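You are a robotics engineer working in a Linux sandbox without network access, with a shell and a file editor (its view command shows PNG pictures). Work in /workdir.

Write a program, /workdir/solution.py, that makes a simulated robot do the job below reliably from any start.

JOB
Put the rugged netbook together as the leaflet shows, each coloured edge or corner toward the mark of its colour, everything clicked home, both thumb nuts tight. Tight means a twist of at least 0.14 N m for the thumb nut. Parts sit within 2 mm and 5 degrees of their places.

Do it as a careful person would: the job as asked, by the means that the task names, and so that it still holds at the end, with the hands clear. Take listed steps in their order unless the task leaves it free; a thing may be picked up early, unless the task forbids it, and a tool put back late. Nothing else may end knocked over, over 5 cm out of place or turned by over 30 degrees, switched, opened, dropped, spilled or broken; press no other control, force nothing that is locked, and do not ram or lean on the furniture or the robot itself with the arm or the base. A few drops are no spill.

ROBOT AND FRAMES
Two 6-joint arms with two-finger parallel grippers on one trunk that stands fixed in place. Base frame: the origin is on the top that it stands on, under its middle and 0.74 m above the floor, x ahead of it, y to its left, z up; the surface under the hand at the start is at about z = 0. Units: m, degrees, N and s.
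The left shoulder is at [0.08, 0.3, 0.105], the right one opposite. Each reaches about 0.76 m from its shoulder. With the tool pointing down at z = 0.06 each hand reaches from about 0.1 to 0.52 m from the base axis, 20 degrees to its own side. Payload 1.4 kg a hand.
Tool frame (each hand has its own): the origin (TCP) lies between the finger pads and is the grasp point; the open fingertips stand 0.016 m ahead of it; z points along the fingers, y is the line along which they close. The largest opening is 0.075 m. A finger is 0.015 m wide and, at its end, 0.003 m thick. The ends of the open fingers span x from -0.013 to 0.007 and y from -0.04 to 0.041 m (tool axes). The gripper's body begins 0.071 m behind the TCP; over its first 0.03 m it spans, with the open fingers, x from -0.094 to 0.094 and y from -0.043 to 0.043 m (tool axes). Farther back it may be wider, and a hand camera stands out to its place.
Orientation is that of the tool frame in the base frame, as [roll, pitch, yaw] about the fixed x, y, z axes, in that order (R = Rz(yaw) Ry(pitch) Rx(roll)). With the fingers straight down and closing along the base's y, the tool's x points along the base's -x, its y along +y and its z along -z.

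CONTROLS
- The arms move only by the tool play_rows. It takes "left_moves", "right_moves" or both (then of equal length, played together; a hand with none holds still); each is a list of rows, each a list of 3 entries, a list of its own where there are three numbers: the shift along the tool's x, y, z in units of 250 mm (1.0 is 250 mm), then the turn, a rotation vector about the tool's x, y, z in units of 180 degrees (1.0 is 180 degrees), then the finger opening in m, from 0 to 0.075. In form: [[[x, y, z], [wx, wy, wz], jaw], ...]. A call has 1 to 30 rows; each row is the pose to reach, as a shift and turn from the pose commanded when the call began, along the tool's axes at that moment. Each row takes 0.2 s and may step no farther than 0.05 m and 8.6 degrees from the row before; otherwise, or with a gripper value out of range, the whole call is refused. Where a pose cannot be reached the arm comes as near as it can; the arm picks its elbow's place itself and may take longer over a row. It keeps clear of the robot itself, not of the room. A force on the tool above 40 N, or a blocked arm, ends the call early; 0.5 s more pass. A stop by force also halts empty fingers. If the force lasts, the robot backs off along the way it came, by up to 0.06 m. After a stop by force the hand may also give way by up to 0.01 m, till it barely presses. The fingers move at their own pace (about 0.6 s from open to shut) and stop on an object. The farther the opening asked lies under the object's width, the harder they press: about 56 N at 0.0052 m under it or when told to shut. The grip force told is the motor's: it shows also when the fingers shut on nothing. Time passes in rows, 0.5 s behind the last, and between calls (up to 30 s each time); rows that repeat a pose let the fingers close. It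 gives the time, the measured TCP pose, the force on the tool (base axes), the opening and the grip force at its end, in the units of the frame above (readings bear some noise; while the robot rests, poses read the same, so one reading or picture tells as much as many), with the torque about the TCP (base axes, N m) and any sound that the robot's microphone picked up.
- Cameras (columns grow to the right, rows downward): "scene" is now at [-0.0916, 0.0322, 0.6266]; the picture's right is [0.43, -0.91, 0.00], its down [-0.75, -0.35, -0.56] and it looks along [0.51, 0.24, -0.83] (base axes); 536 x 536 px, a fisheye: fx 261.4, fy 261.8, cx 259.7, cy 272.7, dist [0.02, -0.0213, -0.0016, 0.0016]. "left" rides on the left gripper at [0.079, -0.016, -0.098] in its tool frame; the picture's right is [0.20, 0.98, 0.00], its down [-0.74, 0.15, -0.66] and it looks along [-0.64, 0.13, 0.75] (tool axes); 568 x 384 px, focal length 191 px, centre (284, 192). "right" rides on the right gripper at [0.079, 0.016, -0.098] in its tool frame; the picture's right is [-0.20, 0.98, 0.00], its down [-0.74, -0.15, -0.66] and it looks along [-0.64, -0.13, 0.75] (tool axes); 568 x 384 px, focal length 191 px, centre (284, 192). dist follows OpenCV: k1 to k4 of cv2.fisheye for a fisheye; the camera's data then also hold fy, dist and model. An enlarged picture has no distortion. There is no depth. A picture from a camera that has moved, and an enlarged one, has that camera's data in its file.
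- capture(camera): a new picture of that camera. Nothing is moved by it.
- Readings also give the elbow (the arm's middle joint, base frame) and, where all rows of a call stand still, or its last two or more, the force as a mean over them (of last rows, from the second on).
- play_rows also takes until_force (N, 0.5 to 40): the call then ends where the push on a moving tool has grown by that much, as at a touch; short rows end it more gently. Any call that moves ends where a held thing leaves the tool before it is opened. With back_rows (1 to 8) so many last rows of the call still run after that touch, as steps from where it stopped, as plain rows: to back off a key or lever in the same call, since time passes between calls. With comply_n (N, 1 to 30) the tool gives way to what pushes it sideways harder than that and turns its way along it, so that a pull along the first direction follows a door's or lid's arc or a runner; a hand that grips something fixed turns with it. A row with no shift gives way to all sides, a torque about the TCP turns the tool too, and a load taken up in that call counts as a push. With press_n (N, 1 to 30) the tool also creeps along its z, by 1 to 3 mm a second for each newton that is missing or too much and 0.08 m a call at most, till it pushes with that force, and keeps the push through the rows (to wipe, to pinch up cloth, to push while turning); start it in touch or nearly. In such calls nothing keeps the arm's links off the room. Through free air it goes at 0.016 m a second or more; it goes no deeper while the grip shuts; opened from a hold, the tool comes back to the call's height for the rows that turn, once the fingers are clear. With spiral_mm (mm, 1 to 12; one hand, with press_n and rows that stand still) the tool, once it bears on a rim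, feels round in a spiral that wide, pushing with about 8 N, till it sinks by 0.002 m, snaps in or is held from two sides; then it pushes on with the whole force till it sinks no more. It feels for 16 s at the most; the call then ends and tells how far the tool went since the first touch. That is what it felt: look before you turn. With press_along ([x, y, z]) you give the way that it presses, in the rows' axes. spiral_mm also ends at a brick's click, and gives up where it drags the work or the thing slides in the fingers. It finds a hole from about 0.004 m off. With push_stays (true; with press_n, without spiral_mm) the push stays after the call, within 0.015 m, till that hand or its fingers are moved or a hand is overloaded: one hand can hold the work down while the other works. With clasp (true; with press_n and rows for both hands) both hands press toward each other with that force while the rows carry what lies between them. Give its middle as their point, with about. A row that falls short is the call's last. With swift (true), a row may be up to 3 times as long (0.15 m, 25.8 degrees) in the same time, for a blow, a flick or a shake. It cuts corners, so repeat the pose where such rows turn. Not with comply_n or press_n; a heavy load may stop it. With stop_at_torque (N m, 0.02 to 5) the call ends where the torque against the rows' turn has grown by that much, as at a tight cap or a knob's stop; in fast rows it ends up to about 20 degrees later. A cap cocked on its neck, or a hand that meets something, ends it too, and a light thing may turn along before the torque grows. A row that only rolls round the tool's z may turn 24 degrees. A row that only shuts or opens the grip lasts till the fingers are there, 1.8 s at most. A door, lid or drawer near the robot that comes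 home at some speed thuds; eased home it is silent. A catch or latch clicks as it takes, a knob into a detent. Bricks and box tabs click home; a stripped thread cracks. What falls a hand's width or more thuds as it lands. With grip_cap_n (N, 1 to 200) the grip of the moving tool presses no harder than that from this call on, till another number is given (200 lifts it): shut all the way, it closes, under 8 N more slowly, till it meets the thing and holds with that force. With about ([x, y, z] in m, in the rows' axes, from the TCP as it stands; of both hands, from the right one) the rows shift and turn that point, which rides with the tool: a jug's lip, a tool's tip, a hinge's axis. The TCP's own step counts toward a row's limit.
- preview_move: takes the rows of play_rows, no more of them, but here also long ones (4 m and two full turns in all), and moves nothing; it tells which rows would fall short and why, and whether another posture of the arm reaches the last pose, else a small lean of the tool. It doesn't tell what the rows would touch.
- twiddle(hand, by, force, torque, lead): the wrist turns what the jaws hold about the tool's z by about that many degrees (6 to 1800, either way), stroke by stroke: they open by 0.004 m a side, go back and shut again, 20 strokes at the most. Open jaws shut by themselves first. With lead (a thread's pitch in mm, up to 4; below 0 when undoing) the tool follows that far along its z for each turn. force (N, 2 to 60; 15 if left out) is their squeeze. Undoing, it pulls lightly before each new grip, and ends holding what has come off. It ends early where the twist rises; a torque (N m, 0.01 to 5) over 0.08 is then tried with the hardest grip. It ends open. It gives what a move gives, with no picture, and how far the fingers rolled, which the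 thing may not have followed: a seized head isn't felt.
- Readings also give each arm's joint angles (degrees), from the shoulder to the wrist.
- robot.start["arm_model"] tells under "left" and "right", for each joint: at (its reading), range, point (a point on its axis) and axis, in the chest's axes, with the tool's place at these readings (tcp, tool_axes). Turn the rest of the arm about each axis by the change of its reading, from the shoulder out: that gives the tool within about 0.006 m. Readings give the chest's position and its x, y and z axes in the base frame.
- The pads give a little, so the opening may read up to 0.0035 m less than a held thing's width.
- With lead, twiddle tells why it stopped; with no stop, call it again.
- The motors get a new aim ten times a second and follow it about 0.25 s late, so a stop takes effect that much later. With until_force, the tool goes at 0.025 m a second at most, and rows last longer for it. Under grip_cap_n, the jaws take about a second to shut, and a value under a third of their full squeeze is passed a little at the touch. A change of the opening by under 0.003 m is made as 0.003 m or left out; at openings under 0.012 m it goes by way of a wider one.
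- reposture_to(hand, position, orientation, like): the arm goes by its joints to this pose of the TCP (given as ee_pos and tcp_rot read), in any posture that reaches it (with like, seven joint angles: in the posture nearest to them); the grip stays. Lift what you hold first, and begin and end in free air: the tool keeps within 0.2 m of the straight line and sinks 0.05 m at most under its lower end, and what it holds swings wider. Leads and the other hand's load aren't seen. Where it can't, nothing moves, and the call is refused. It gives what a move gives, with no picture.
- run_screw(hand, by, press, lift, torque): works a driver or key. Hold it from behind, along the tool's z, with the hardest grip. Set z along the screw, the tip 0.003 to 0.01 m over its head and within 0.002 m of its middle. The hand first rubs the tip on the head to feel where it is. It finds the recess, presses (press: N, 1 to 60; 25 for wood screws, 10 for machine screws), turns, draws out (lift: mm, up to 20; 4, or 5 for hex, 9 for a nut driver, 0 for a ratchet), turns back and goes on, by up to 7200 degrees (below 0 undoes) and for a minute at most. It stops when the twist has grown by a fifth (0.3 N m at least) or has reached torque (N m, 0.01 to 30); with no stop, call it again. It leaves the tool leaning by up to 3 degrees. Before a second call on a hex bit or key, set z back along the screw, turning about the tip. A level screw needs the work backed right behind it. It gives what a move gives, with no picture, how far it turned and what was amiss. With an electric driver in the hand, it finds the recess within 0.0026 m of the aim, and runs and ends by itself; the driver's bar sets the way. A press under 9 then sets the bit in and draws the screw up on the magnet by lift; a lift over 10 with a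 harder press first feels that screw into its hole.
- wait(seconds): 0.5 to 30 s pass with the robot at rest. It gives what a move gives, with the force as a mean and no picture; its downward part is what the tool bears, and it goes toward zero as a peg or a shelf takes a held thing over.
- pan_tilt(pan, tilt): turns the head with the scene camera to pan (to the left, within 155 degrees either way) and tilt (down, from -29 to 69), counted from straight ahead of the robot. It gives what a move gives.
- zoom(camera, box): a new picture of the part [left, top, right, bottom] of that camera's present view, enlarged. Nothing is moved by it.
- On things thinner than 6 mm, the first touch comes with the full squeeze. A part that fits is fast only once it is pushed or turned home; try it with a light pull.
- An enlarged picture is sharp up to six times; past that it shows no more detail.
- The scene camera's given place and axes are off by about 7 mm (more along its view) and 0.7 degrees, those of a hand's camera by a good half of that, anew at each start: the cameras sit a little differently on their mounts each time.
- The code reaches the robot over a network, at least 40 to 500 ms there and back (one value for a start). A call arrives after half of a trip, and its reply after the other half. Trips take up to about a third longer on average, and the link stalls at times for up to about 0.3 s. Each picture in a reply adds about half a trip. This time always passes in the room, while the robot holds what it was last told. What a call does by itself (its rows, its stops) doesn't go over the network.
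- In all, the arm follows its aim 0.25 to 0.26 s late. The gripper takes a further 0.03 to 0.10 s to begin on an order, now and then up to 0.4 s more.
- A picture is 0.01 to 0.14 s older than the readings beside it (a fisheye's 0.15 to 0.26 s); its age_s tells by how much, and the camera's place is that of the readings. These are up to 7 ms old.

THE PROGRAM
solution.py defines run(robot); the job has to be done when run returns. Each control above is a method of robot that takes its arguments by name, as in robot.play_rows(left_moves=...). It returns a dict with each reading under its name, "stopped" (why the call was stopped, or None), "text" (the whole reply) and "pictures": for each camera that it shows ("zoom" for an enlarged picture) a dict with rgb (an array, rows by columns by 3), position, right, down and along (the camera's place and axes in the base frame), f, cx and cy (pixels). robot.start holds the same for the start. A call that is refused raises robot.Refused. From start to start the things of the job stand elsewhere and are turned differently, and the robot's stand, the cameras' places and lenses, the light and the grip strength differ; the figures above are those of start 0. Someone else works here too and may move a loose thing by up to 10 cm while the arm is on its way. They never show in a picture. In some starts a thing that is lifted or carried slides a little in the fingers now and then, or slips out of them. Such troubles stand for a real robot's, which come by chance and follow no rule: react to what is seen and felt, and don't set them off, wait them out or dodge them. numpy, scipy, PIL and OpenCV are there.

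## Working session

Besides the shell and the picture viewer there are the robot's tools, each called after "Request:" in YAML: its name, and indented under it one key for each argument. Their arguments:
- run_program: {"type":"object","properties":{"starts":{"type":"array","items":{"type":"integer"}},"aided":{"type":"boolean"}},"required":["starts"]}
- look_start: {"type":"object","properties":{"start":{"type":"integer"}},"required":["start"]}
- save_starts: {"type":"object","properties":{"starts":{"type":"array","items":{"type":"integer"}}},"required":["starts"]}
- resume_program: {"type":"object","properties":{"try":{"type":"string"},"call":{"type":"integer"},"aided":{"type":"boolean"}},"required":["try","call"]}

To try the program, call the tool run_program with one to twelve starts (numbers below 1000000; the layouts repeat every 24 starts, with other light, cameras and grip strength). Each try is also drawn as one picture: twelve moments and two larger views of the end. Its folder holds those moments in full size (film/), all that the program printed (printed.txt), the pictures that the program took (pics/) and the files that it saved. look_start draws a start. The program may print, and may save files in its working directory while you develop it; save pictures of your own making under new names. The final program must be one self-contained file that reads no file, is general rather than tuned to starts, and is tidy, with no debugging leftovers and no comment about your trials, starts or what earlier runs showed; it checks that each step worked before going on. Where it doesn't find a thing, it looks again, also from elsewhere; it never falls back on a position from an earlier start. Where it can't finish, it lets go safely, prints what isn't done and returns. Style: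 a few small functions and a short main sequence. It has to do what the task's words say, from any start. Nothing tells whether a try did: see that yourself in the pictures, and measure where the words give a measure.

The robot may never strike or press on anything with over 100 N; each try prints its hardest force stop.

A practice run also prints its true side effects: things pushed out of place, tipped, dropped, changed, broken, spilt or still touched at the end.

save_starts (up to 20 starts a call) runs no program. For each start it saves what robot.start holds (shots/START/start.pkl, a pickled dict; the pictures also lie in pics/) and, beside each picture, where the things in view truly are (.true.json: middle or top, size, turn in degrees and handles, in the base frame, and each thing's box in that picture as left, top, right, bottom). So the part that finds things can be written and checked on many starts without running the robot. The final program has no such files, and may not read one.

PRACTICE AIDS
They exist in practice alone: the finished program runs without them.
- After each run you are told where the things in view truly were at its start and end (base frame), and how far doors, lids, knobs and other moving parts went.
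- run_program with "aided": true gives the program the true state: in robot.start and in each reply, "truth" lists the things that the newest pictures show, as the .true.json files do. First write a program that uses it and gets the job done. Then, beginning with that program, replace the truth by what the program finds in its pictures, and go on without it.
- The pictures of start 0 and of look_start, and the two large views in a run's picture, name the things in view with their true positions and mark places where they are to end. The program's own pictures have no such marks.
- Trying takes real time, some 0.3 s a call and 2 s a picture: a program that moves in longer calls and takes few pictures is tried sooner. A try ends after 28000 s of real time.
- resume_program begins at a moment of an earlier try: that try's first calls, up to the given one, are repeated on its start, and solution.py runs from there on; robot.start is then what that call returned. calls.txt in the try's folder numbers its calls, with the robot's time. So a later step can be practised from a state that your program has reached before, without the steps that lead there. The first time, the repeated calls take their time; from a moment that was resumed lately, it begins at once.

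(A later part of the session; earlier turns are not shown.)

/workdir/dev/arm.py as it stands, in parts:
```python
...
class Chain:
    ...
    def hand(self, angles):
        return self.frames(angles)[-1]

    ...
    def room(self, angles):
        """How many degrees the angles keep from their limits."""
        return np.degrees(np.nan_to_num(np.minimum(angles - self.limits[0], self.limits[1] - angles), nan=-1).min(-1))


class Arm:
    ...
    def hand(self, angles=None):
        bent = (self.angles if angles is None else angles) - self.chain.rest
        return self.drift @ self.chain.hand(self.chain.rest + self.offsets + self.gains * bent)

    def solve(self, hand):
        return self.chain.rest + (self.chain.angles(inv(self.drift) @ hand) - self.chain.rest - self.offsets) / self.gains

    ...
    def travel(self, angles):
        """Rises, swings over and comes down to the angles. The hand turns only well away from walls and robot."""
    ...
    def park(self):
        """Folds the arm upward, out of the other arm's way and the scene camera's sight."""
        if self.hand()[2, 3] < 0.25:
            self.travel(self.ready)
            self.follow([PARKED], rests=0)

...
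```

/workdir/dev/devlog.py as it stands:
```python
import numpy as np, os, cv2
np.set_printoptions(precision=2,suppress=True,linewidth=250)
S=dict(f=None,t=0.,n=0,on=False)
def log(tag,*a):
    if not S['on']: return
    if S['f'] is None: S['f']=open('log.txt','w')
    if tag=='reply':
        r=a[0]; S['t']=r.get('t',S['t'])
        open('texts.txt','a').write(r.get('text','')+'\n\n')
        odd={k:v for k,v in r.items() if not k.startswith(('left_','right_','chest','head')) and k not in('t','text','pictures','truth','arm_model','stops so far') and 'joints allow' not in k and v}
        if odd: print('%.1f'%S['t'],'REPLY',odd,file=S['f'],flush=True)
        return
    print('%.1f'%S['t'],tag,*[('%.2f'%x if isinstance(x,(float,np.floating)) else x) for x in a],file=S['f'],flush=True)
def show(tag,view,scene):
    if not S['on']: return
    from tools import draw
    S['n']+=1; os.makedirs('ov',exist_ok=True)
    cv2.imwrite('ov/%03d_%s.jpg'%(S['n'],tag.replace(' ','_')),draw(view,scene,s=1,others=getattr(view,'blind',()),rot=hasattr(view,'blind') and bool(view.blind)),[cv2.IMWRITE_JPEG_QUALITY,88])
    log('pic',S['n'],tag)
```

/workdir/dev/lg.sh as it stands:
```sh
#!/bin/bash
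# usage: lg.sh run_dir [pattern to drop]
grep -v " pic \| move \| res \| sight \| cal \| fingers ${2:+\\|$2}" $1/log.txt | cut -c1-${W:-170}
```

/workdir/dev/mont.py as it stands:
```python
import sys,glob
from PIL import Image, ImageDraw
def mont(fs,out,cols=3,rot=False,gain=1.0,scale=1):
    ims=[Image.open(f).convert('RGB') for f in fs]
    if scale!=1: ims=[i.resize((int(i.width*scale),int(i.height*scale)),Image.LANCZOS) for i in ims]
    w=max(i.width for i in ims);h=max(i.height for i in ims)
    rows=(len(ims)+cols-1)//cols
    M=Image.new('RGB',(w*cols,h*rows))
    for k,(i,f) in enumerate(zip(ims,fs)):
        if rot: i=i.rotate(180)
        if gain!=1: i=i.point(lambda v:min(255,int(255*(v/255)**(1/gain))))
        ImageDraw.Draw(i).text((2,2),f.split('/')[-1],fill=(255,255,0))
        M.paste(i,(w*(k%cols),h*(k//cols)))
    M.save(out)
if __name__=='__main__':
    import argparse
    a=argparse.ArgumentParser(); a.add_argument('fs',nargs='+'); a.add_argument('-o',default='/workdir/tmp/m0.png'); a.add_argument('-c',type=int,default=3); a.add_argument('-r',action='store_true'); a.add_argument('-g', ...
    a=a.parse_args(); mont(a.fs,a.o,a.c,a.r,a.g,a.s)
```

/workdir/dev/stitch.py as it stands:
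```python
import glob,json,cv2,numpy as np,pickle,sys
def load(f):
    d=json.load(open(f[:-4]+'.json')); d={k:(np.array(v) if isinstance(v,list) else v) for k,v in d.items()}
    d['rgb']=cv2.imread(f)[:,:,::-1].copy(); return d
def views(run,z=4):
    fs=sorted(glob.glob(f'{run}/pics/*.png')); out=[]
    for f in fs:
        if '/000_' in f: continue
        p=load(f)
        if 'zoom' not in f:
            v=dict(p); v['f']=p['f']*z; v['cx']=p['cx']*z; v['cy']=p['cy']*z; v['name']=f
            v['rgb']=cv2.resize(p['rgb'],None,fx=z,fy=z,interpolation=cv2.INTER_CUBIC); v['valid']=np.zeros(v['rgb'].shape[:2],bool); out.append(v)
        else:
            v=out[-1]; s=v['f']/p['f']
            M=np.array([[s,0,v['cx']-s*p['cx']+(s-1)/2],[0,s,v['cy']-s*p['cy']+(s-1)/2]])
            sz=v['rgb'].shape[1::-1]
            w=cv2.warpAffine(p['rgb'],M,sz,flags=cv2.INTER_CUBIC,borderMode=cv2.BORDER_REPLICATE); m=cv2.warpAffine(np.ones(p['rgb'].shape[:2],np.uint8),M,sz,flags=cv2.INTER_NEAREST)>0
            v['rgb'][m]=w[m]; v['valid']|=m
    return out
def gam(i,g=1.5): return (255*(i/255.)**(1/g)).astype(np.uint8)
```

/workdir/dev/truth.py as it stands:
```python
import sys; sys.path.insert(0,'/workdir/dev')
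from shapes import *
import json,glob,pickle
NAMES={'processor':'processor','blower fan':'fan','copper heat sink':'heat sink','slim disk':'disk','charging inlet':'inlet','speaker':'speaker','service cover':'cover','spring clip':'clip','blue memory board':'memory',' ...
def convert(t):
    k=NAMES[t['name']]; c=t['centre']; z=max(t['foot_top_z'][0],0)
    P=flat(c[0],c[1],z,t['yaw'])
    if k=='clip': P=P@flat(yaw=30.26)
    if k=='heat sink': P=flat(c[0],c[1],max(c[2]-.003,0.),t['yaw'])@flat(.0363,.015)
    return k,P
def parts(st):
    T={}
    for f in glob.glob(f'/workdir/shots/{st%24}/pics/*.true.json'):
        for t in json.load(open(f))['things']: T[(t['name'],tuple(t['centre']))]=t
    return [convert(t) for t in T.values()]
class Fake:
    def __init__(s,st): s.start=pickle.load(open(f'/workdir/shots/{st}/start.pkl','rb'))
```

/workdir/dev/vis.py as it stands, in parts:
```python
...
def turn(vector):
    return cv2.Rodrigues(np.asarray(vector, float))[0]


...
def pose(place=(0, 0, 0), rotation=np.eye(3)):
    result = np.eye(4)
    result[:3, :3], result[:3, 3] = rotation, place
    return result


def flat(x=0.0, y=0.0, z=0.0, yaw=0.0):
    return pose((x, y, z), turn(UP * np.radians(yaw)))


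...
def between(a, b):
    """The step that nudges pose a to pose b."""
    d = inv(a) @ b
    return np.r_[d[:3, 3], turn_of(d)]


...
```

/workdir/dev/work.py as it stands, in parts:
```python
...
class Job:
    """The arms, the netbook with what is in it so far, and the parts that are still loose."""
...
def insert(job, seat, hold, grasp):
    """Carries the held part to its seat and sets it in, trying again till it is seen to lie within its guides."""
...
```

View /workdir/start0/pics/000_scene.png

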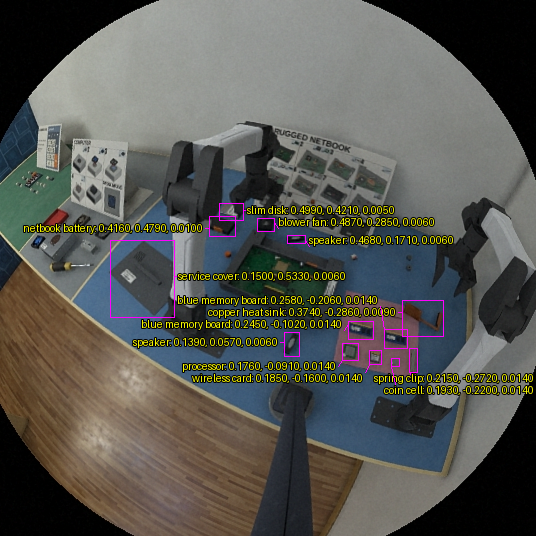

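View /workdir/tmp/m0.png

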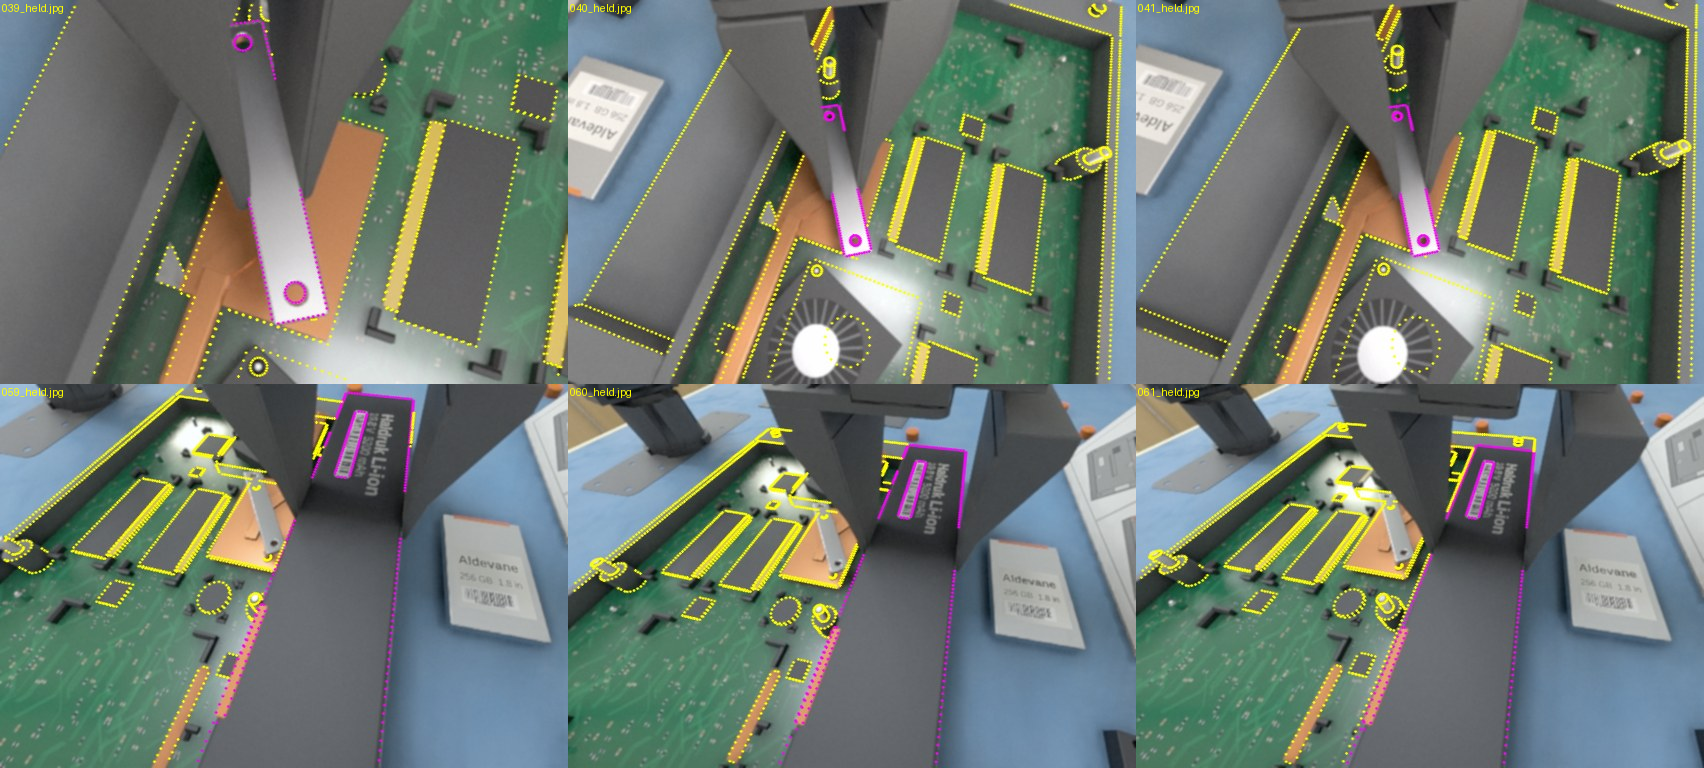

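```bash
cd /workdir; ls runs/017_start8 runs/017_start8/film; ls runs/017_start8/pics | wc -l; cat runs/017_start8/printed.txt | tail -30; grep -n "pic " runs/017_start8/log.txt | sed -n 36,80p | tr '\n' ';'
```

```text
runs/017_start8:
calls.txt
film
film.png
log.txt
ov
pics
printed.txt
solution.py
texts.txt

runs/017_start8/film:
00_0s.png
01_36s.png
02_75s.png
03_106s.png
04_138s.png
05_176s.png
06_229s.png
07_289s.png
08_361s.png
09_455s.png
10_596s.png
11_708s.png
228
332:364.8 pic 36 pull;343:392.6 pic 37 locate;350:395.9 pic 38 locate;358:409.7 pic 39 held;378:421.7 pic 40 held;391:432.3 pic 41 held;396:434.9 pic 42 held;410:442.7 pic 43 held;419:450.3 pic 44 held;424:452.9 pic 45 held;440:462.0 pic 46 held;449:469.7 pic 47 held;454:472.2 pic 48 held;466:478.6 pic 49 held;477:487.6 pic 50 held;482:490.0 pic 51 held;498:499.0 pic 52 held;505:505.4 pic 53 held;510:507.9 pic 54 held;520:512.8 pic 55 held;529:520.3 pic 56 held;541:548.2 pic 57 locate;548:551.1 pic 58 locate;558:566.2 pic 59 held;570:572.8 pic 60 held;585:582.6 pic 61 held;590:585.6 pic 62 held;608:596.2 pic 63 held;627:609.3 pic 64 held;632:612.4 pic 65 held;642:617.5 pic 66 held;659:629.5 pic 67 held;664:632.8 pic 68 held;676:639.5 pic 69 held;690:652.3 pic 70 held;695:655.3 pic 71 held;703:659.4 pic 72 held;718:669.8 pic 73 held;723:673.1 pic 74 held;731:677.2 pic 75 held;743:683.8 pic 76 held;755:695.2 pic 77 held;
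```

```bash
cd /workdir; python dev/mont.py runs/017_start8/ov/042* runs/017_start8/ov/045* runs/017_start8/ov/048* runs/017_start8/ov/035* runs/017_start8/ov/036* runs/017_start8/ov/034* -s 1.0 && echo ok; ls runs/017_start8/pics | head -20; ls runs/*/ -d; ls tmp | head -80
```

```text
ok
000_left.json
000_left.png
000_right.json
000_right.png
000_scene.json
000_scene.png
001_zoom.json
001_zoom.png
002_zoom.json
002_zoom.png
009_left.json
009_left.png
012_left.json
012_left.png
015_left.json
015_left.png
018_left.json
018_left.png
025_right.json
025_right.png
runs/002_start0/
runs/003_start0/
runs/004_start0/
runs/005_start0/
runs/006_start0/
runs/007_start0/
runs/008_start0/
runs/009_start0/
runs/009_start1/
runs/009_start2/
runs/009_start3/
runs/009_start4/
runs/009_start5/
runs/010_start0/
runs/010_start1/
runs/010_start2/
runs/010_start3/
runs/011_start0/
runs/011_start4/
runs/011_start6/
runs/011_start7/
runs/012_start6/
runs/013_start3/
runs/014_start3/
runs/015_start1/
runs/015_start18/
runs/015_start3/
runs/015_start5/
runs/016_start1/
runs/016_start2/
runs/016_start3/
runs/016_start4/
runs/017_start0/
runs/017_start1/
runs/017_start18/
runs/017_start8/
C006.pkl
C006b.pkl
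P006.pkl
V006.pkl
a.txt
b.txt
cal009.pkl
ch3.pkl
cycle.pkl
f0a.png
f0b.png
f1a.png
f1b.png
m0.png
m1.png
nets.pkl
v0.png
v1.png
v2.png
v3.png
v4.png
v5.png
v6.png
v7.png
v8.png
v9.png
```

View /workdir/runs/017_start8/film.png

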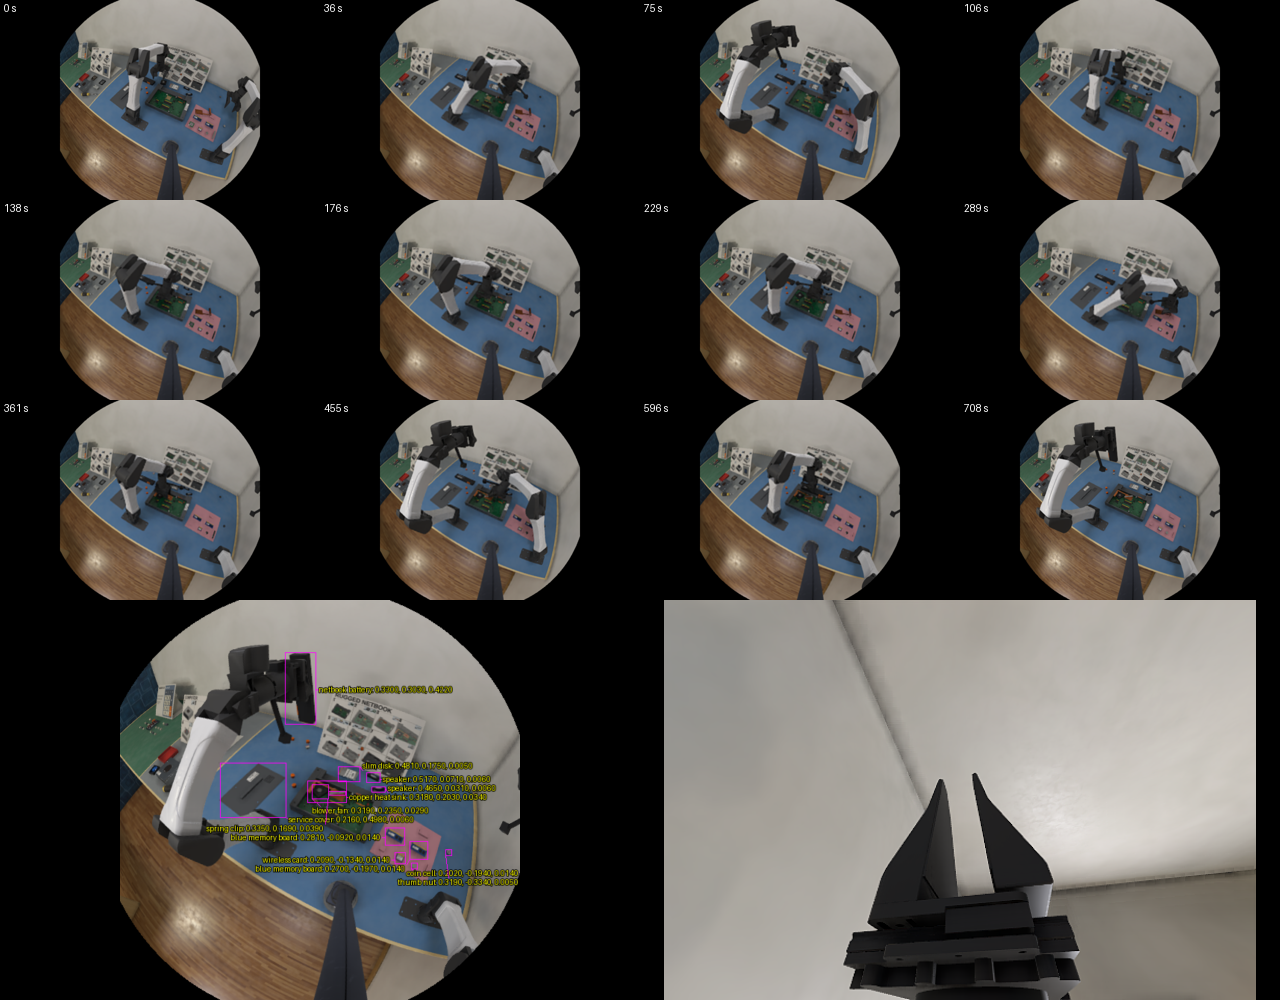

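View /workdir/tmp/m0.png

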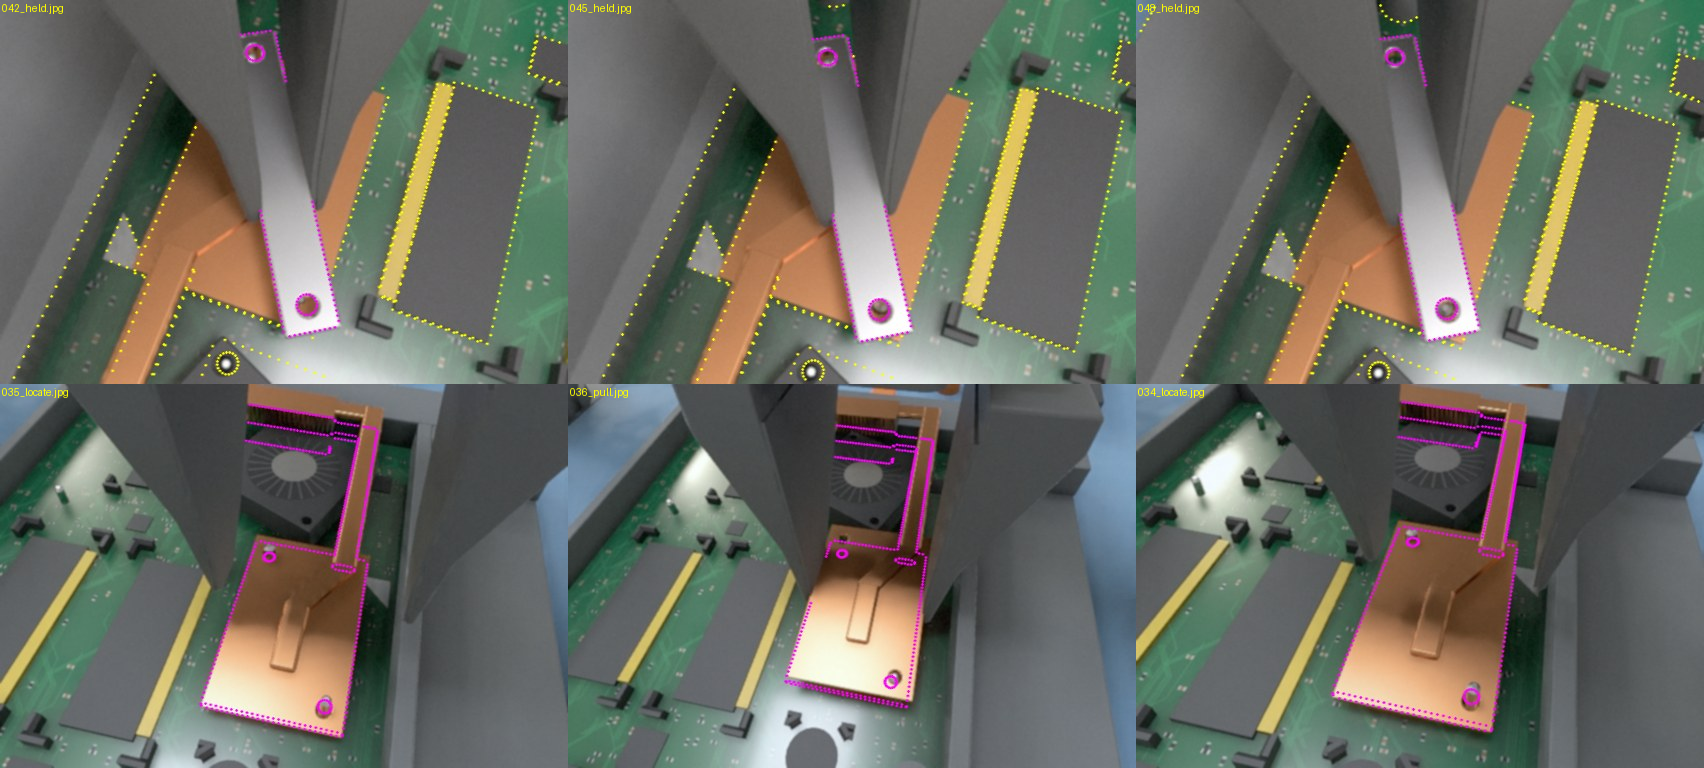

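```bash
cd /workdir; python - <<'E'
import json,glob
seen={}
for f in sorted(glob.glob('shots/*/pics/*.true.json')):
    for t in json.load(open(f))['things']:
        seen.setdefault(t['name'],[]).append(t)
for k,v in seen.items():
    print(k,v[0]); 
for t in seen['copper heat sink'][:8]: print(t['centre'],t['size'],t['foot_top_z'])
E
```

```text
processor {'name': 'processor', 'centre': [0.176, -0.091, 0.014], 'size': [0.035, 0.035, 0.003], 'yaw': 7.0, 'tilt': 0, 'foot_top_z': [0.012, 0.015]}
blower fan {'name': 'blower fan', 'centre': [0.487, 0.285, 0.006], 'size': [0.05, 0.05, 0.011], 'yaw': 106.0, 'tilt': 0, 'foot_top_z': [0.0, 0.011], 'box': [248, 167, 290, 202]}
copper heat sink {'name': 'copper heat sink', 'centre': [0.374, -0.286, 0.009], 'size': [0.134, 0.071, 0.011], 'yaw': 82.0, 'tilt': 3, 'foot_top_z': [0.0, 0.018]}
slim disk {'name': 'slim disk', 'centre': [0.499, 0.421, 0.005], 'size': [0.054, 0.078, 0.009], 'yaw': 0.0, 'tilt': 0, 'foot_top_z': [0.0, 0.009], 'box': [329, 190, 396, 219]}
charging inlet {'name': 'charging inlet', 'centre': [0.479, -0.025, 0.006], 'size': [0.014, 0.016, 0.012], 'yaw': -136.0, 'tilt': 0, 'foot_top_z': [0.0, 0.012], 'box': [0, 126, 16, 147]}
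speaker {'name': 'speaker', 'centre': [0.139, 0.057, 0.006], 'size': [0.056, 0.016, 0.012], 'yaw': -3.0, 'tilt': 0, 'foot_top_z': [0.0, 0.012]}
service cover {'name': 'service cover', 'centre': [0.15, 0.533, 0.006], 'size': [0.25, 0.164, 0.012], 'yaw': -101.0, 'tilt': 0, 'foot_top_z': [0.0, 0.012]}
spring clip {'name': 'spring clip', 'centre': [0.215, -0.272, 0.014], 'size': [0.062, 0.043, 0.003], 'yaw': -23.0, 'tilt': 0, 'foot_top_z': [0.012, 0.015]}
blue memory board {'name': 'blue memory board', 'centre': [0.245, -0.102, 0.014], 'size': [0.068, 0.03, 0.004], 'yaw': -83.0, 'tilt': 0, 'foot_top_z': [0.012, 0.016]}
wireless card {'name': 'wireless card', 'centre': [0.185, -0.16, 0.014], 'size': [0.03, 0.027, 0.003], 'yaw': -83.0, 'tilt': 0, 'foot_top_z': [0.012, 0.015]}
coin cell {'name': 'coin cell', 'centre': [0.193, -0.22, 0.014], 'size': [0.02, 0.02, 0.003], 'yaw': -83.0, 'tilt': 0, 'foot_top_z': [0.012, 0.015]}
netbook battery {'name': 'netbook battery', 'centre': [0.416, 0.479, 0.01], 'size': [0.206, 0.048, 0.02], 'yaw': -90.0, 'tilt': 0, 'foot_top_z': [0.0, 0.02], 'box': [348, 131, 538, 201]}
rubber foot {'name': 'rubber foot', 'centre': [0.32, 0.336, 0.007], 'size': [0.018, 0.018, 0.013], 'yaw': -8.0, 'tilt': 0, 'foot_top_z': [0.0, 0.013], 'box': [351, 24, 379, 53]}
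thumb nut {'name': 'thumb nut', 'centre': [0.215, -0.322, 0.005], 'size': [0.02, 0.02, 0.009], 'yaw': -86.0, 'tilt': 0, 'foot_top_z': [0.0, 0.009]}
[0.374, -0.286, 0.009] [0.134, 0.071, 0.011] [0.0, 0.018]
[0.374, -0.286, 0.009] [0.134, 0.071, 0.011] [0.0, 0.018]
[0.374, -0.286, 0.009] [0.134, 0.071, 0.011] [0.0, 0.018]
[0.461, -0.166, 0.005] [0.134, 0.071, 0.011] [-0.001, 0.011]
[0.461, -0.166, 0.005] [0.134, 0.071, 0.011] [-0.001, 0.011]
[0.461, -0.166, 0.005] [0.134, 0.071, 0.011] [-0.001, 0.011]
[0.398, -0.299, 0.006] [0.134, 0.071, 0.011] [-0.005, 0.016]
[0.398, -0.299, 0.006] [0.134, 0.071, 0.011] [-0.005, 0.016]
```

```bash
cd /workdir; awk '$1>536 && $1<632' runs/017_start8/log.txt | grep -v " pic " | cut -c1-210 | grep -v " move " | head -70
```

```text
538.6 ===== battery left 47.40 lean 0.00
548.2 search battery 0.04 0.92
548.2 locate battery 0.94 [-0.45  2.65 -1.94  0.11 -0.03 -0.51] [437.67 450.26  -1.94]
548.2 align 0 [ 3.6  -3.45  0.   -0.36 -0.58 -0.74] above 45.20
549.8 align 1 [-2.87 -1.71  0.   -0.15  0.53 -0.07] above 14.52
551.1 align 2 [ 0.01 -0.14  0.    0.19 -0.08 -0.08] above 14.70
551.1 locate battery 0.95 [-0.77 -0.57 -0.52  0.17 -0.02  0.07] [437.17 451.08  -2.46]
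551.1 align 0 [-1.04 -0.09  0.    0.1  -0.31 -0.06] above 15.38
558.0 gripped [-0.58  0.24 -2.22  0.6   0.38  0.02] 47.60 47.40 55.00
566.2 register 0.78 [ 1.83  2.99 -1.13  0.28 -0.24 -0.08]
566.2 regauge 0.86 [ 1.9  -0.2  -0.13  0.06 -0.03 -0.09]
566.2 align 0 [ 6.   -4.49  0.   -1.2  -0.42 -0.08] above 14.06
568.7 align 1 [ 1.76 -2.32  0.   -0.6   0.07  0.07] above 3.47
570.1 align 2 [ 1.56 -1.2   0.   -0.43  0.02  0.06] above 4.38
571.5 align 3 [ 0.49 -0.46  0.   -0.32  0.2   0.16] above 4.48
572.8 align 4 [ 0.69 -0.06  0.   -0.32  0.2   0.16] above 4.48
572.8 register 0.75 [ 0.71  0.03 -0.17  0.03 -0.08 -0.01]
572.8 regauge 0.83 [ 0.11 -0.02  0.27 -0.01  0.02 -0.03]
572.8 align 0 [ 0.06 -1.32  0.   -0.57  0.13  0.19] above 4.82
574.9 align 1 [ 0.61 -1.08  0.   -0.44  0.01 -0.03] above 4.76
576.3 align 2 [ 0.17 -1.49  0.   -0.43  0.12 -0.13] above 4.77
577.7 align 3 [ 0.27 -1.47  0.   -0.43  0.11  0.07] above 4.77
579.1 align 4 [ 0.09 -0.49  0.   -0.14  0.06  0.07] above 4.96
580.8 touch 6.72 depth 11.80
582.6 register 0.74 [-0.78  0.13 -0.21 -0.03 -0.04  0.09]
582.6 regauge 0.89 [ 0.08 -0.   -0.    0.01 -0.1  -0.02]
582.6 SEATED 0 [-0.49 -0.36  4.23 -0.95  0.45 -0.11]
585.6 register 0.74 [ 0.09 -0.03  0.67  0.07  0.01  0.03]
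585.6 regauge 0.81 [-0.11  0.01 -0.29 -0.    0.19  0.04]
585.6 align 0 [-1.38 -0.09  0.   -0.34  0.31  0.13] above 3.49
587.9 align 1 [ 1.59 -0.26  0.    0.02  0.1   0.07] above 0.68
589.2 align 2 [ 2.16 -0.1   0.   -0.1  -0.03  0.07] above 0.87
590.7 align 3 [-1.94  0.74  0.   -0.05  0.15  0.06] above 5.42
592.1 align 4 [ 1.1  -0.09  0.   -0.19 -0.5   0.07] above 4.98
593.4 align 5 [ 1.09  0.21  0.   -0.19 -0.5   0.07] above 4.98
594.9 align 6 [ 0.51 -0.83  0.   -0.74 -0.14  0.08] above 4.29
596.2 align 7 [ 0.58 -0.26  0.   -0.46 -0.3   0.07] above 4.48
596.2 register 0.76 [ 0.07  0.12 -0.03 -0.02 -0.05 -0.01]
596.2 regauge 0.85 [ 0.06 -0.01  0.25 -0.01 -0.18 -0.02]
596.2 align 0 [ 0.02 -1.37  0.   -0.47 -0.36  0.04] above 5.25
598.4 align 1 [ 0.91 -0.17  0.   -0.16 -0.4  -0.02] above 5.09
599.8 align 2 [ 0.91 -0.06  0.   -0.16 -0.4   0.08] above 5.08
601.1 align 3 [ 0.89  0.14  0.   -0.15 -0.39  0.08] above 4.98
602.5 align 4 [ 0.56 -1.13  0.   -0.74 -0.23  0.19] above 4.89
603.9 align 5 [ 0.78 -0.55  0.   -0.45 -0.28  0.09] above 5.09
605.3 align 6 [ 0.78 -0.55  0.   -0.45 -0.28  0.09] above 5.09
607.3 touch 8.89 depth 11.80
609.3 register 0.74 [ 0.05 -0.37 -0.35 -0.07 -0.04 -0.1 ]
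609.3 regauge 0.74 [-0.36 -0.01  0.4   0.01  2.78 -0.01]
609.3 SEATED 1 [-1.77 -0.66  4.23 -1.39  3.83 -0.1 ]
612.4 register 0.75 [-0.08  0.39  0.63  0.19  0.01  0.13]
612.4 regauge 0.86 [-0.64  0.06 -1.11 -0.02  0.73  0.07]
612.4 align 0 [-1.54 -1.07  0.   -4.1  -0.03 -0.  ] above 5.96
614.8 align 1 [ 1.72 -2.14  0.   -0.58  0.14 -0.08] above 1.62
616.2 align 2 [-0.1  -0.96  0.   -0.36  0.1  -0.01] above 4.24
617.5 align 3 [-0.12 -0.72  0.   -0.26  0.11 -0.01] above 4.14
617.5 register 0.77 [ 0.43  0.13 -0.28  0.   -0.03 -0.06]
617.5 regauge 0.80 [-0.08 -0.01  0.14  0.01 -0.03  0.02]
617.5 align 0 [-0.46 -2.23  0.   -0.42  0.06 -0.13] above 4.74
620.0 align 1 [ 0.29 -0.65  0.    0.1  -0.14  0.01] above 4.95
621.4 align 2 [ 0.92  0.74  0.    0.39 -0.21  0.1 ] above 5.26
622.8 align 3 [ 0.06 -1.53  0.   -0.57  0.18  0.11] above 4.56
624.2 align 4 [ 0.15 -0.94  0.   -0.19 -0.02  0.  ] above 4.95
625.6 align 5 [ 0.6  -0.12  0.    0.2  -0.16  0.  ] above 5.06
627.5 touch 7.41 depth 11.80
629.5 register 0.74 [-0.24  0.14 -0.51 -0.07  0.    0.05]
629.5 regauge 0.91 [-0.05 -0.02 -0.17  0.02 -0.07  0.02]
629.5 SEATED 2 [-0.75 -0.67  4.07 -1.2   0.01  0.11]
```

```bash
cd /workdir; W=170 dev/lg.sh runs/017_start18 " register \| locate \| align \| regauge \| search " | tail -22; grep -h "joints allow\|out of reach" runs/017_start*/texts.txt | cut -c1-220 | sort | uniq -c | sort -rn | sed -n '1,3p;$p'; grep -h -c "joints allow" runs/017_start*/texts.txt; tail -22 runs/017_start18/texts.txt | cut -c1-200; cat dev/t_top.py dev/t_net.py
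```

```text
86.3 N [282.63 152.63  23.5 ] -89.36
102.3 ===== cover left 13.00 lean 0.00
119.8 gripped [-1.14  0.4  -0.35 -0.11 -0.1   0.04] 13.30 13.00 50.10
146.3 touch 5.79 depth 10.00
148.4 SEATED 0 [-0.25 -0.86 -0.45 -0.87  0.57 -0.24]
153.3 MISHAP the netbook isn't seen where it stood
164.1 ===== nut right 19.60 lean 15.00
188.6 gripped [-1.01  1.68  0.76  0.69  0.15  0.11] 18.90 19.60 49.10
197.1 MISHAP the netbook isn't seen where it stood
     90 left joints allow a turn about the tool's z of: [230.0, -10.0]
     86 left joints allow a turn about the tool's z of: [50.0, -190.0]
     67 left joints allow a turn about the tool's z of: [160.0, -80.0]
      1 left hand out of reach, approached as far as the arm can: row 1 (row 1: the arm would meet the robot's body; short by 0.005 m and 1.0 degrees)
183
250
49
299
t: 210.1
left_ee_pos: [0.3218, 0.2998, 0.445]
left_tcp_rot: [14.8, 89.3, 14.5]
left_ft_force: [0.2, -0.8, 0.6]
left_torque: [0.04, 0.05, 0.02]
left_width: 0.017
left_grip_force: 0.1
left_joint angles: [-0.2, -41.1, 0.0, 98.6, 31.8, 89.6, -0.2]
left_elbow: [-0.093, 0.299, 0.3039]
right_ee_pos: [0.3208, -0.2997, 0.4414]
right_tcp_rot: [9.0, 89.7, 9.1]
right_ft_force: [-1.4, 2.2, 2.9]
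right_torque: [-0.08, 0.08, -0.06]
right_width: 0.0189
right_grip_force: 49.6
right_joint angles: [0.0, -41.5, 0.0, 99.3, 31.9, 89.9, 0.1]
right_elbow: [-0.095, -0.2999, 0.3029]
right joints allow a turn about the tool's z of: [110.0, -110.0]
chest position: [0.0003, 0.0001, 0.1049]
chest axes: [[1.0, 0.0, 0.0], [0.0, 1.0, 0.0], [0.0, 0.0, 1.0]]
head pan, tilt: [25.5, 57.8]

from truth import *
from stitch import gam
ims=[]
for st in range(20):
    p=Fake(st).start['pictures']['scene']
    x,y=np.meshgrid(np.arange(.95,-.15,-.004),np.arange(.85,-.75,-.004),indexing='ij')
    P=np.stack([x,y,0*x],-1).reshape(-1,3)-p['position']; C=P@np.array([p['right'],p['down'],p['along']]).T
    K=np.array([[p['f'],0,p['cx']-.5],[0,p['fy'],p['cy']-.5],[0,0,1]])
    uv=cv2.fisheye.projectPoints(C[None],np.zeros(3),np.zeros(3),K,np.array(p['dist']))[0].reshape(*x.shape,2).astype(np.float32)
    im=gam(cv2.remap(p['rgb'],uv,None,cv2.INTER_LINEAR),1.3)[:,:,::-1].copy()
    for yy in (-.5,0,.5): cv2.line(im,(int((.85-yy)/.004),0),(int((.85-yy)/.004),400),(0,255,255),1)
    for xx in (0,.5): cv2.line(im,(0,int((.95-xx)/.004)),(400,int((.95-xx)/.004)),(0,255,255),1)
    cv2.putText(im,str(st),(3,20),0,.7,(0,0,255),2); ims.append(im)
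cv2.imwrite('/workdir/tmp/m0.png',np.vstack([np.hstack(ims[i:i+4]) for i in range(0,20,4)]))
from truth import *
from arm import *
np.set_printoptions(precision=3,suppress=True,linewidth=200)
out={}
for st in range(20):
    p=Fake(st).start['pictures']['scene']
    K=np.array([[p['f'],0,p['cx']-.5],[0,p['fy'],p['cy']-.5],[0,0,1]]); K2=np.array([[500,0,499.5],[0,500,499.5],[0,0,1.]])
    m=cv2.fisheye.initUndistortRectifyMap(K,np.array(p['dist']),np.eye(3),K2,(1000,1000),cv2.CV_32FC1)
    v=View({**p,'rgb':cv2.remap(p['rgb'],*m,cv2.INTER_CUBIC),'f':500,'cx':500,'cy':500})
    sc,g=search([v],NETBOOK,inv(v.told)@flat(.29,.12,.0206,-90),.16,range(-12,13,2)); N=v.told@g; out[st]=N
    P=dict(parts(st)); 
    print(st,'%.2f'%sc,N[:2,3],round(yaw_of(N)),'cpu',P['processor'][:2,3],round(yaw_of(P['processor'])),*[(k[:4],np.round(apply(inv(P['processor']),Q[:3,3])[:2]*1e3).tolist(),round(yaw_of(inv(P['processor'])@Q))) for k,Q in parts(st) if k in('memory','clip','wireless card','coin cell') and st<3])
pickle.dump(out,open('/workdir/tmp/nets.pkl','wb'))
print(np.degrees(Arm(Fake(0),'left').chain.limits))
```

```bash
cd /workdir/dev; python t_top.py && python - <<'E'
from truth import *
P=np.array([p[:2,3] for st in range(20) for k,p in parts(st)])
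print(P.min(0),P.max(0),len(P))
r=np.minimum(np.hypot(P[:,0]-.06,P[:,1]-.3),np.hypot(P[:,0]-.06,P[:,1]+.3)); print(np.sort(r)[:8],np.sort(r)[-12:])
for st in (0,1,2,3,7): p=Fake(st).start['pictures']['scene']; print(p['position'],Fake(st).start['head pan, tilt'],p['f'],p['cx'],p['cy'],p['rgb'].shape)
E
```

```text
[ 0.022 -0.475] [0.68816523 0.613     ] 320
[0.11610771 0.12078493 0.12233152 0.12355566 0.12682665 0.14101418
 0.15388307 0.15393505] [0.55140276 0.55344738 0.55688419 0.56051494 0.5667945  0.57009561
 0.58597014 0.58700767 0.60418623 0.60795066 0.62211574 0.65469855]
[-0.0916  0.0322  0.6266] [25.2, 56.0] 261.4 259.7 272.7 (536, 536, 3)
[-0.0968  0.0206  0.6175] [18.1, 63.3] 261.4 259.7 272.7 (536, 536, 3)
[-0.0961  0.0412  0.6271] [32.8, 55.7] 261.4 259.7 272.7 (536, 536, 3)
[-0.0785  0.0075  0.6344] [5.3, 50.4] 261.4 259.7 272.7 (536, 536, 3)
[-0.0721  0.0263  0.6511] [16.6, 39.3] 261.4 259.7 272.7 (536, 536, 3)
```

View /workdir/tmp/m0.png

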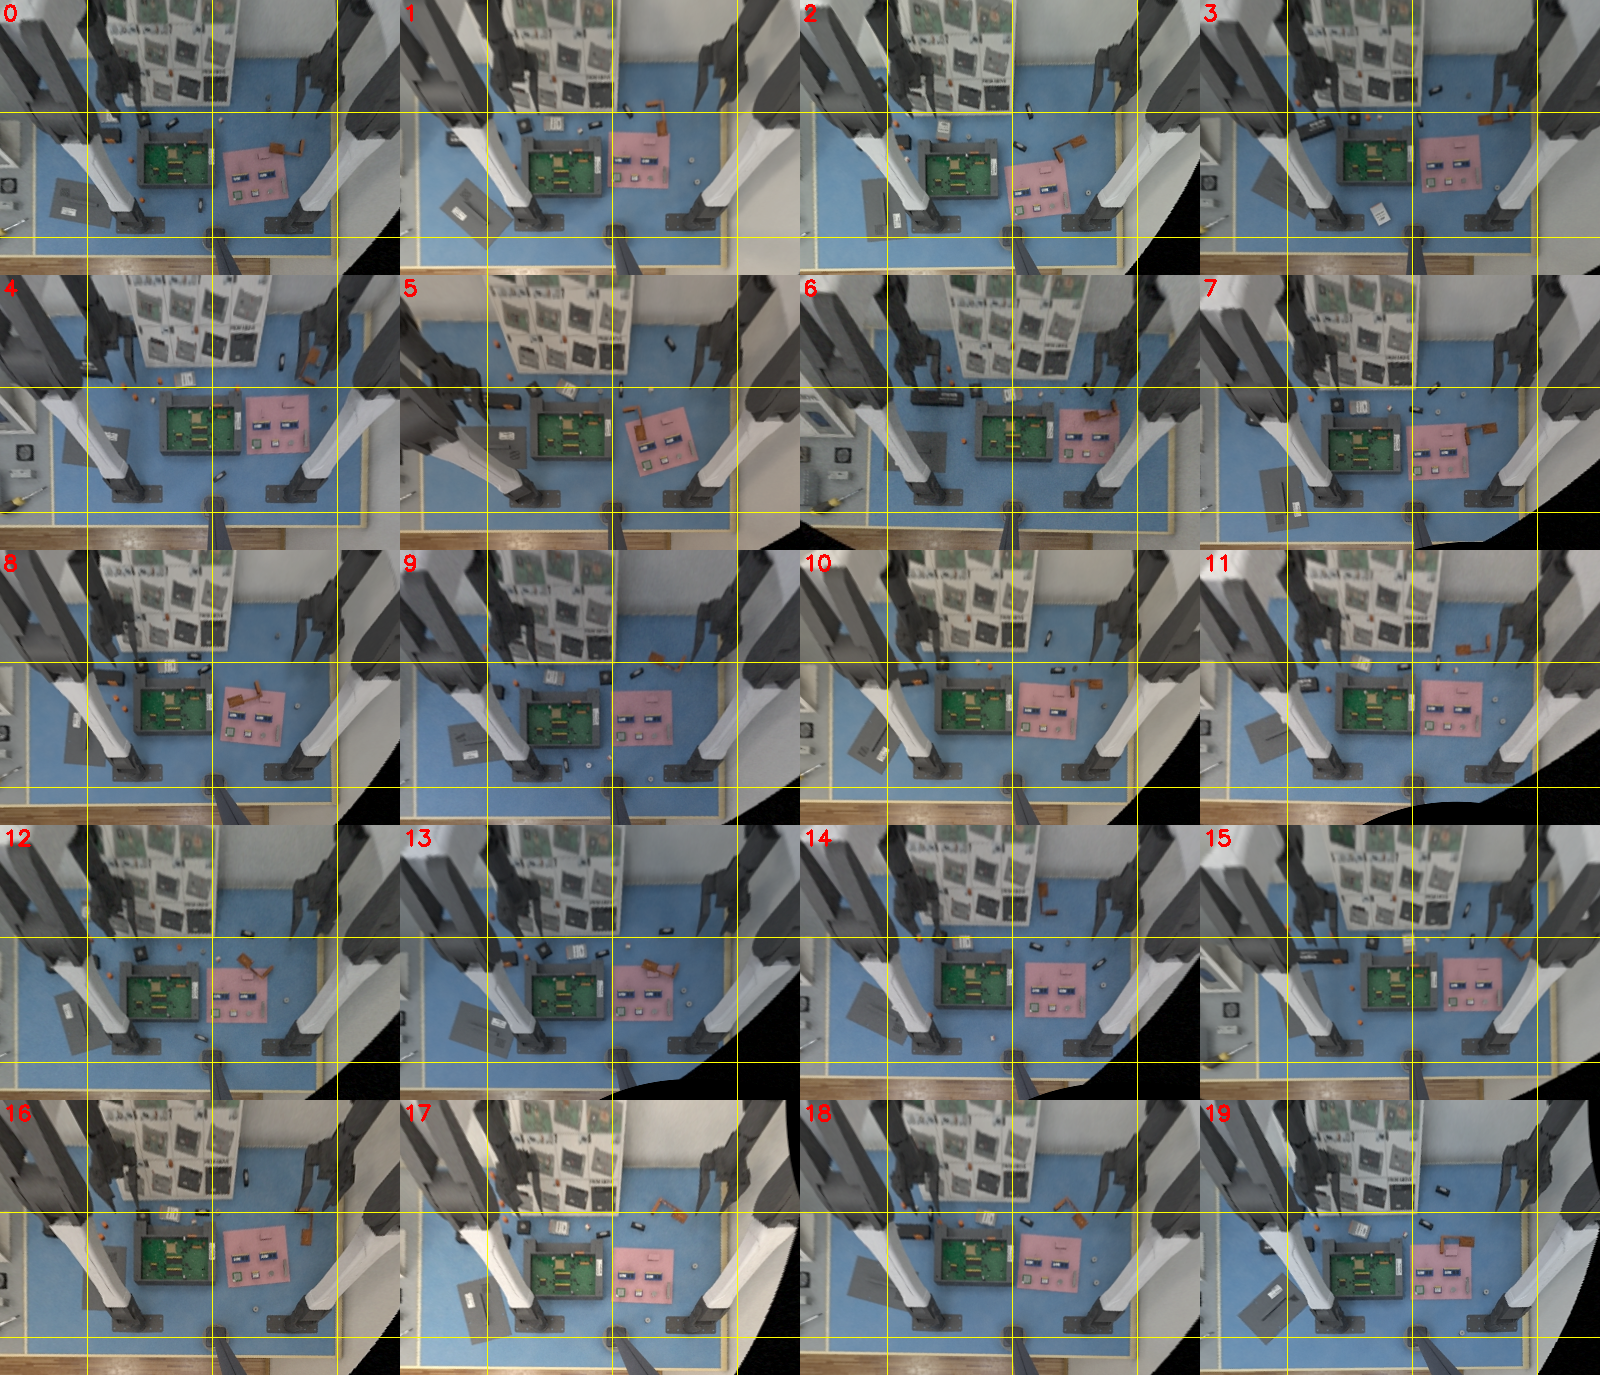

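```bash
cd /workdir/dev; python - <<'E'
from truth import *
from scipy.optimize import minimize
x,y=np.meshgrid(np.arange(.02,.71,.02),np.arange(-.56,.7,.02)); P=np.c_[x.ravel(),y.ravel(),0*x.ravel()]
r=np.minimum(np.hypot(P[:,0]-.06,P[:,1]-.3),np.hypot(P[:,0]-.06,P[:,1]+.3)); P=P[(r<.66)&(r>.08)&(np.hypot(P[:,0],P[:,1])>.07)]
def cover(T):
    best=np.full(len(P),9.)
    for pan,tilt in T:
        R=turn(UP*np.radians(pan))@turn([0,np.radians(tilt),0]); C=(P-[-.085,0.02*np.sin(np.radians(pan))/.4,.63])@R
        best=np.minimum(best,np.where(C[:,0]>0,np.abs(C[:,1:]).max(1)/C[:,0],9))
    return best
rng=np.random.default_rng(0)
for n,T0 in ((6,[(-50,45),(-12,42),(22,42),(58,42),(-35,69),(35,69)]),(7,[(-55,45),(-18,42),(18,42),(58,42),(-55,69),(0,69),(55,69)]),(5,[(-45,45),(0,45),(45,45),(-40,69),(40,69)])):
    f=lambda v:(cover(np.clip(v.reshape(-1,2),[-155,0],[155,69]))**30).mean()**(1/30)
    o=minimize(f,np.ravel(T0).astype(float),method='Powell'); T=np.clip(o.x.reshape(-1,2),[-155,0],[155,69]); print(n,T.round().tolist(),np.degrees(np.arctan(cover(T).max())))
E
cat > /workdir/dev/exp6.py <<'E'
import sys; sys.path.insert(0,'/workdir/dev')
from work import *
import devlog,os,pickle
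def run(robot):
    devlog.S['on']=True
    st=int(os.getcwd().split('start')[-1]); job=Job(robot)
    if st==0:
        A=job.arms[0]; out=[]; A.travel(A.solve(flat(.06,.3,.07,-30)@flat(.22)))
        for r,yaw,lean,z in [(r,yaw,lean,z) for r in (.11,.14,.17,.2) for yaw in range(-100,101,25) for lean in (0,-15,-30) for z in (.035,)]:
            H=flat(.06,.3,z,-30)@flat(r)@pose(rotation=turn([0,np.radians(-lean),0]))@flat(yaw=yaw); q=A.solve(H)
            if A.chain.room(q)<1: out.append((r,yaw,lean,q,'limit')); continue
            o=A.chain.hand(A.command)@inv(HAND_IN_TOOL); m=[between(o,A.chain.hand(s)@inv(HAND_IN_TOOL)) for s in np.linspace(A.command,q,6)[1:]]
            t=robot.preview_move(left_moves=[[(k[:3]/.25).tolist(),(k[3:]/np.pi).tolist(),.075] for k in m])['text']
            out.append((r,yaw,lean,q,t))
        pickle.dump(out,open('probe.pkl','wb'))
    for A in job.arms: A.park()
    pics=[]
    for pan,tilt in [(-55,47),(-17,42),(19,42),(59,45),(-45,69),(45,69)]:
        robot.pan_tilt(pan=pan,tilt=tilt); robot.wait(seconds=.5)
        p=robot.start['pictures']['scene']; h=100
        pics.append(robot.zoom(camera='scene',box=[p['cx']-h,p['cy']-h,p['cx']+h,p['cy']+h])['pictures']['zoom'])
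    pickle.dump(pics,open('tiles.pkl','wb'))
E
cp /workdir/dev/exp6.py /workdir/solution.py
```

```text
6 [[-53.0, 48.0], [-16.0, 42.0], [23.0, 43.0], [59.0, 48.0], [-21.0, 69.0], [23.0, 69.0]] 16.056874701547205
7 [[-54.0, 48.0], [-19.0, 44.0], [21.0, 43.0], [58.0, 43.0], [-45.0, 69.0], [4.0, 69.0], [53.0, 69.0]] 15.973677810091157
5 [[-46.0, 49.0], [3.0, 40.0], [51.0, 45.0], [-18.0, 69.0], [30.0, 69.0]] 20.727475465670324
```

```bash
cd /workdir; sed -i 's/\[(-55,47),(-17,42),(19,42),(59,45),(-45,69),(45,69)\]/[(-53,48),(-16,42),(23,43),(59,48),(-25,69),(27,69)]/; s/h=100/h=90/' dev/exp6.py; cp dev/exp6.py solution.py
```

```text
(no output)
```

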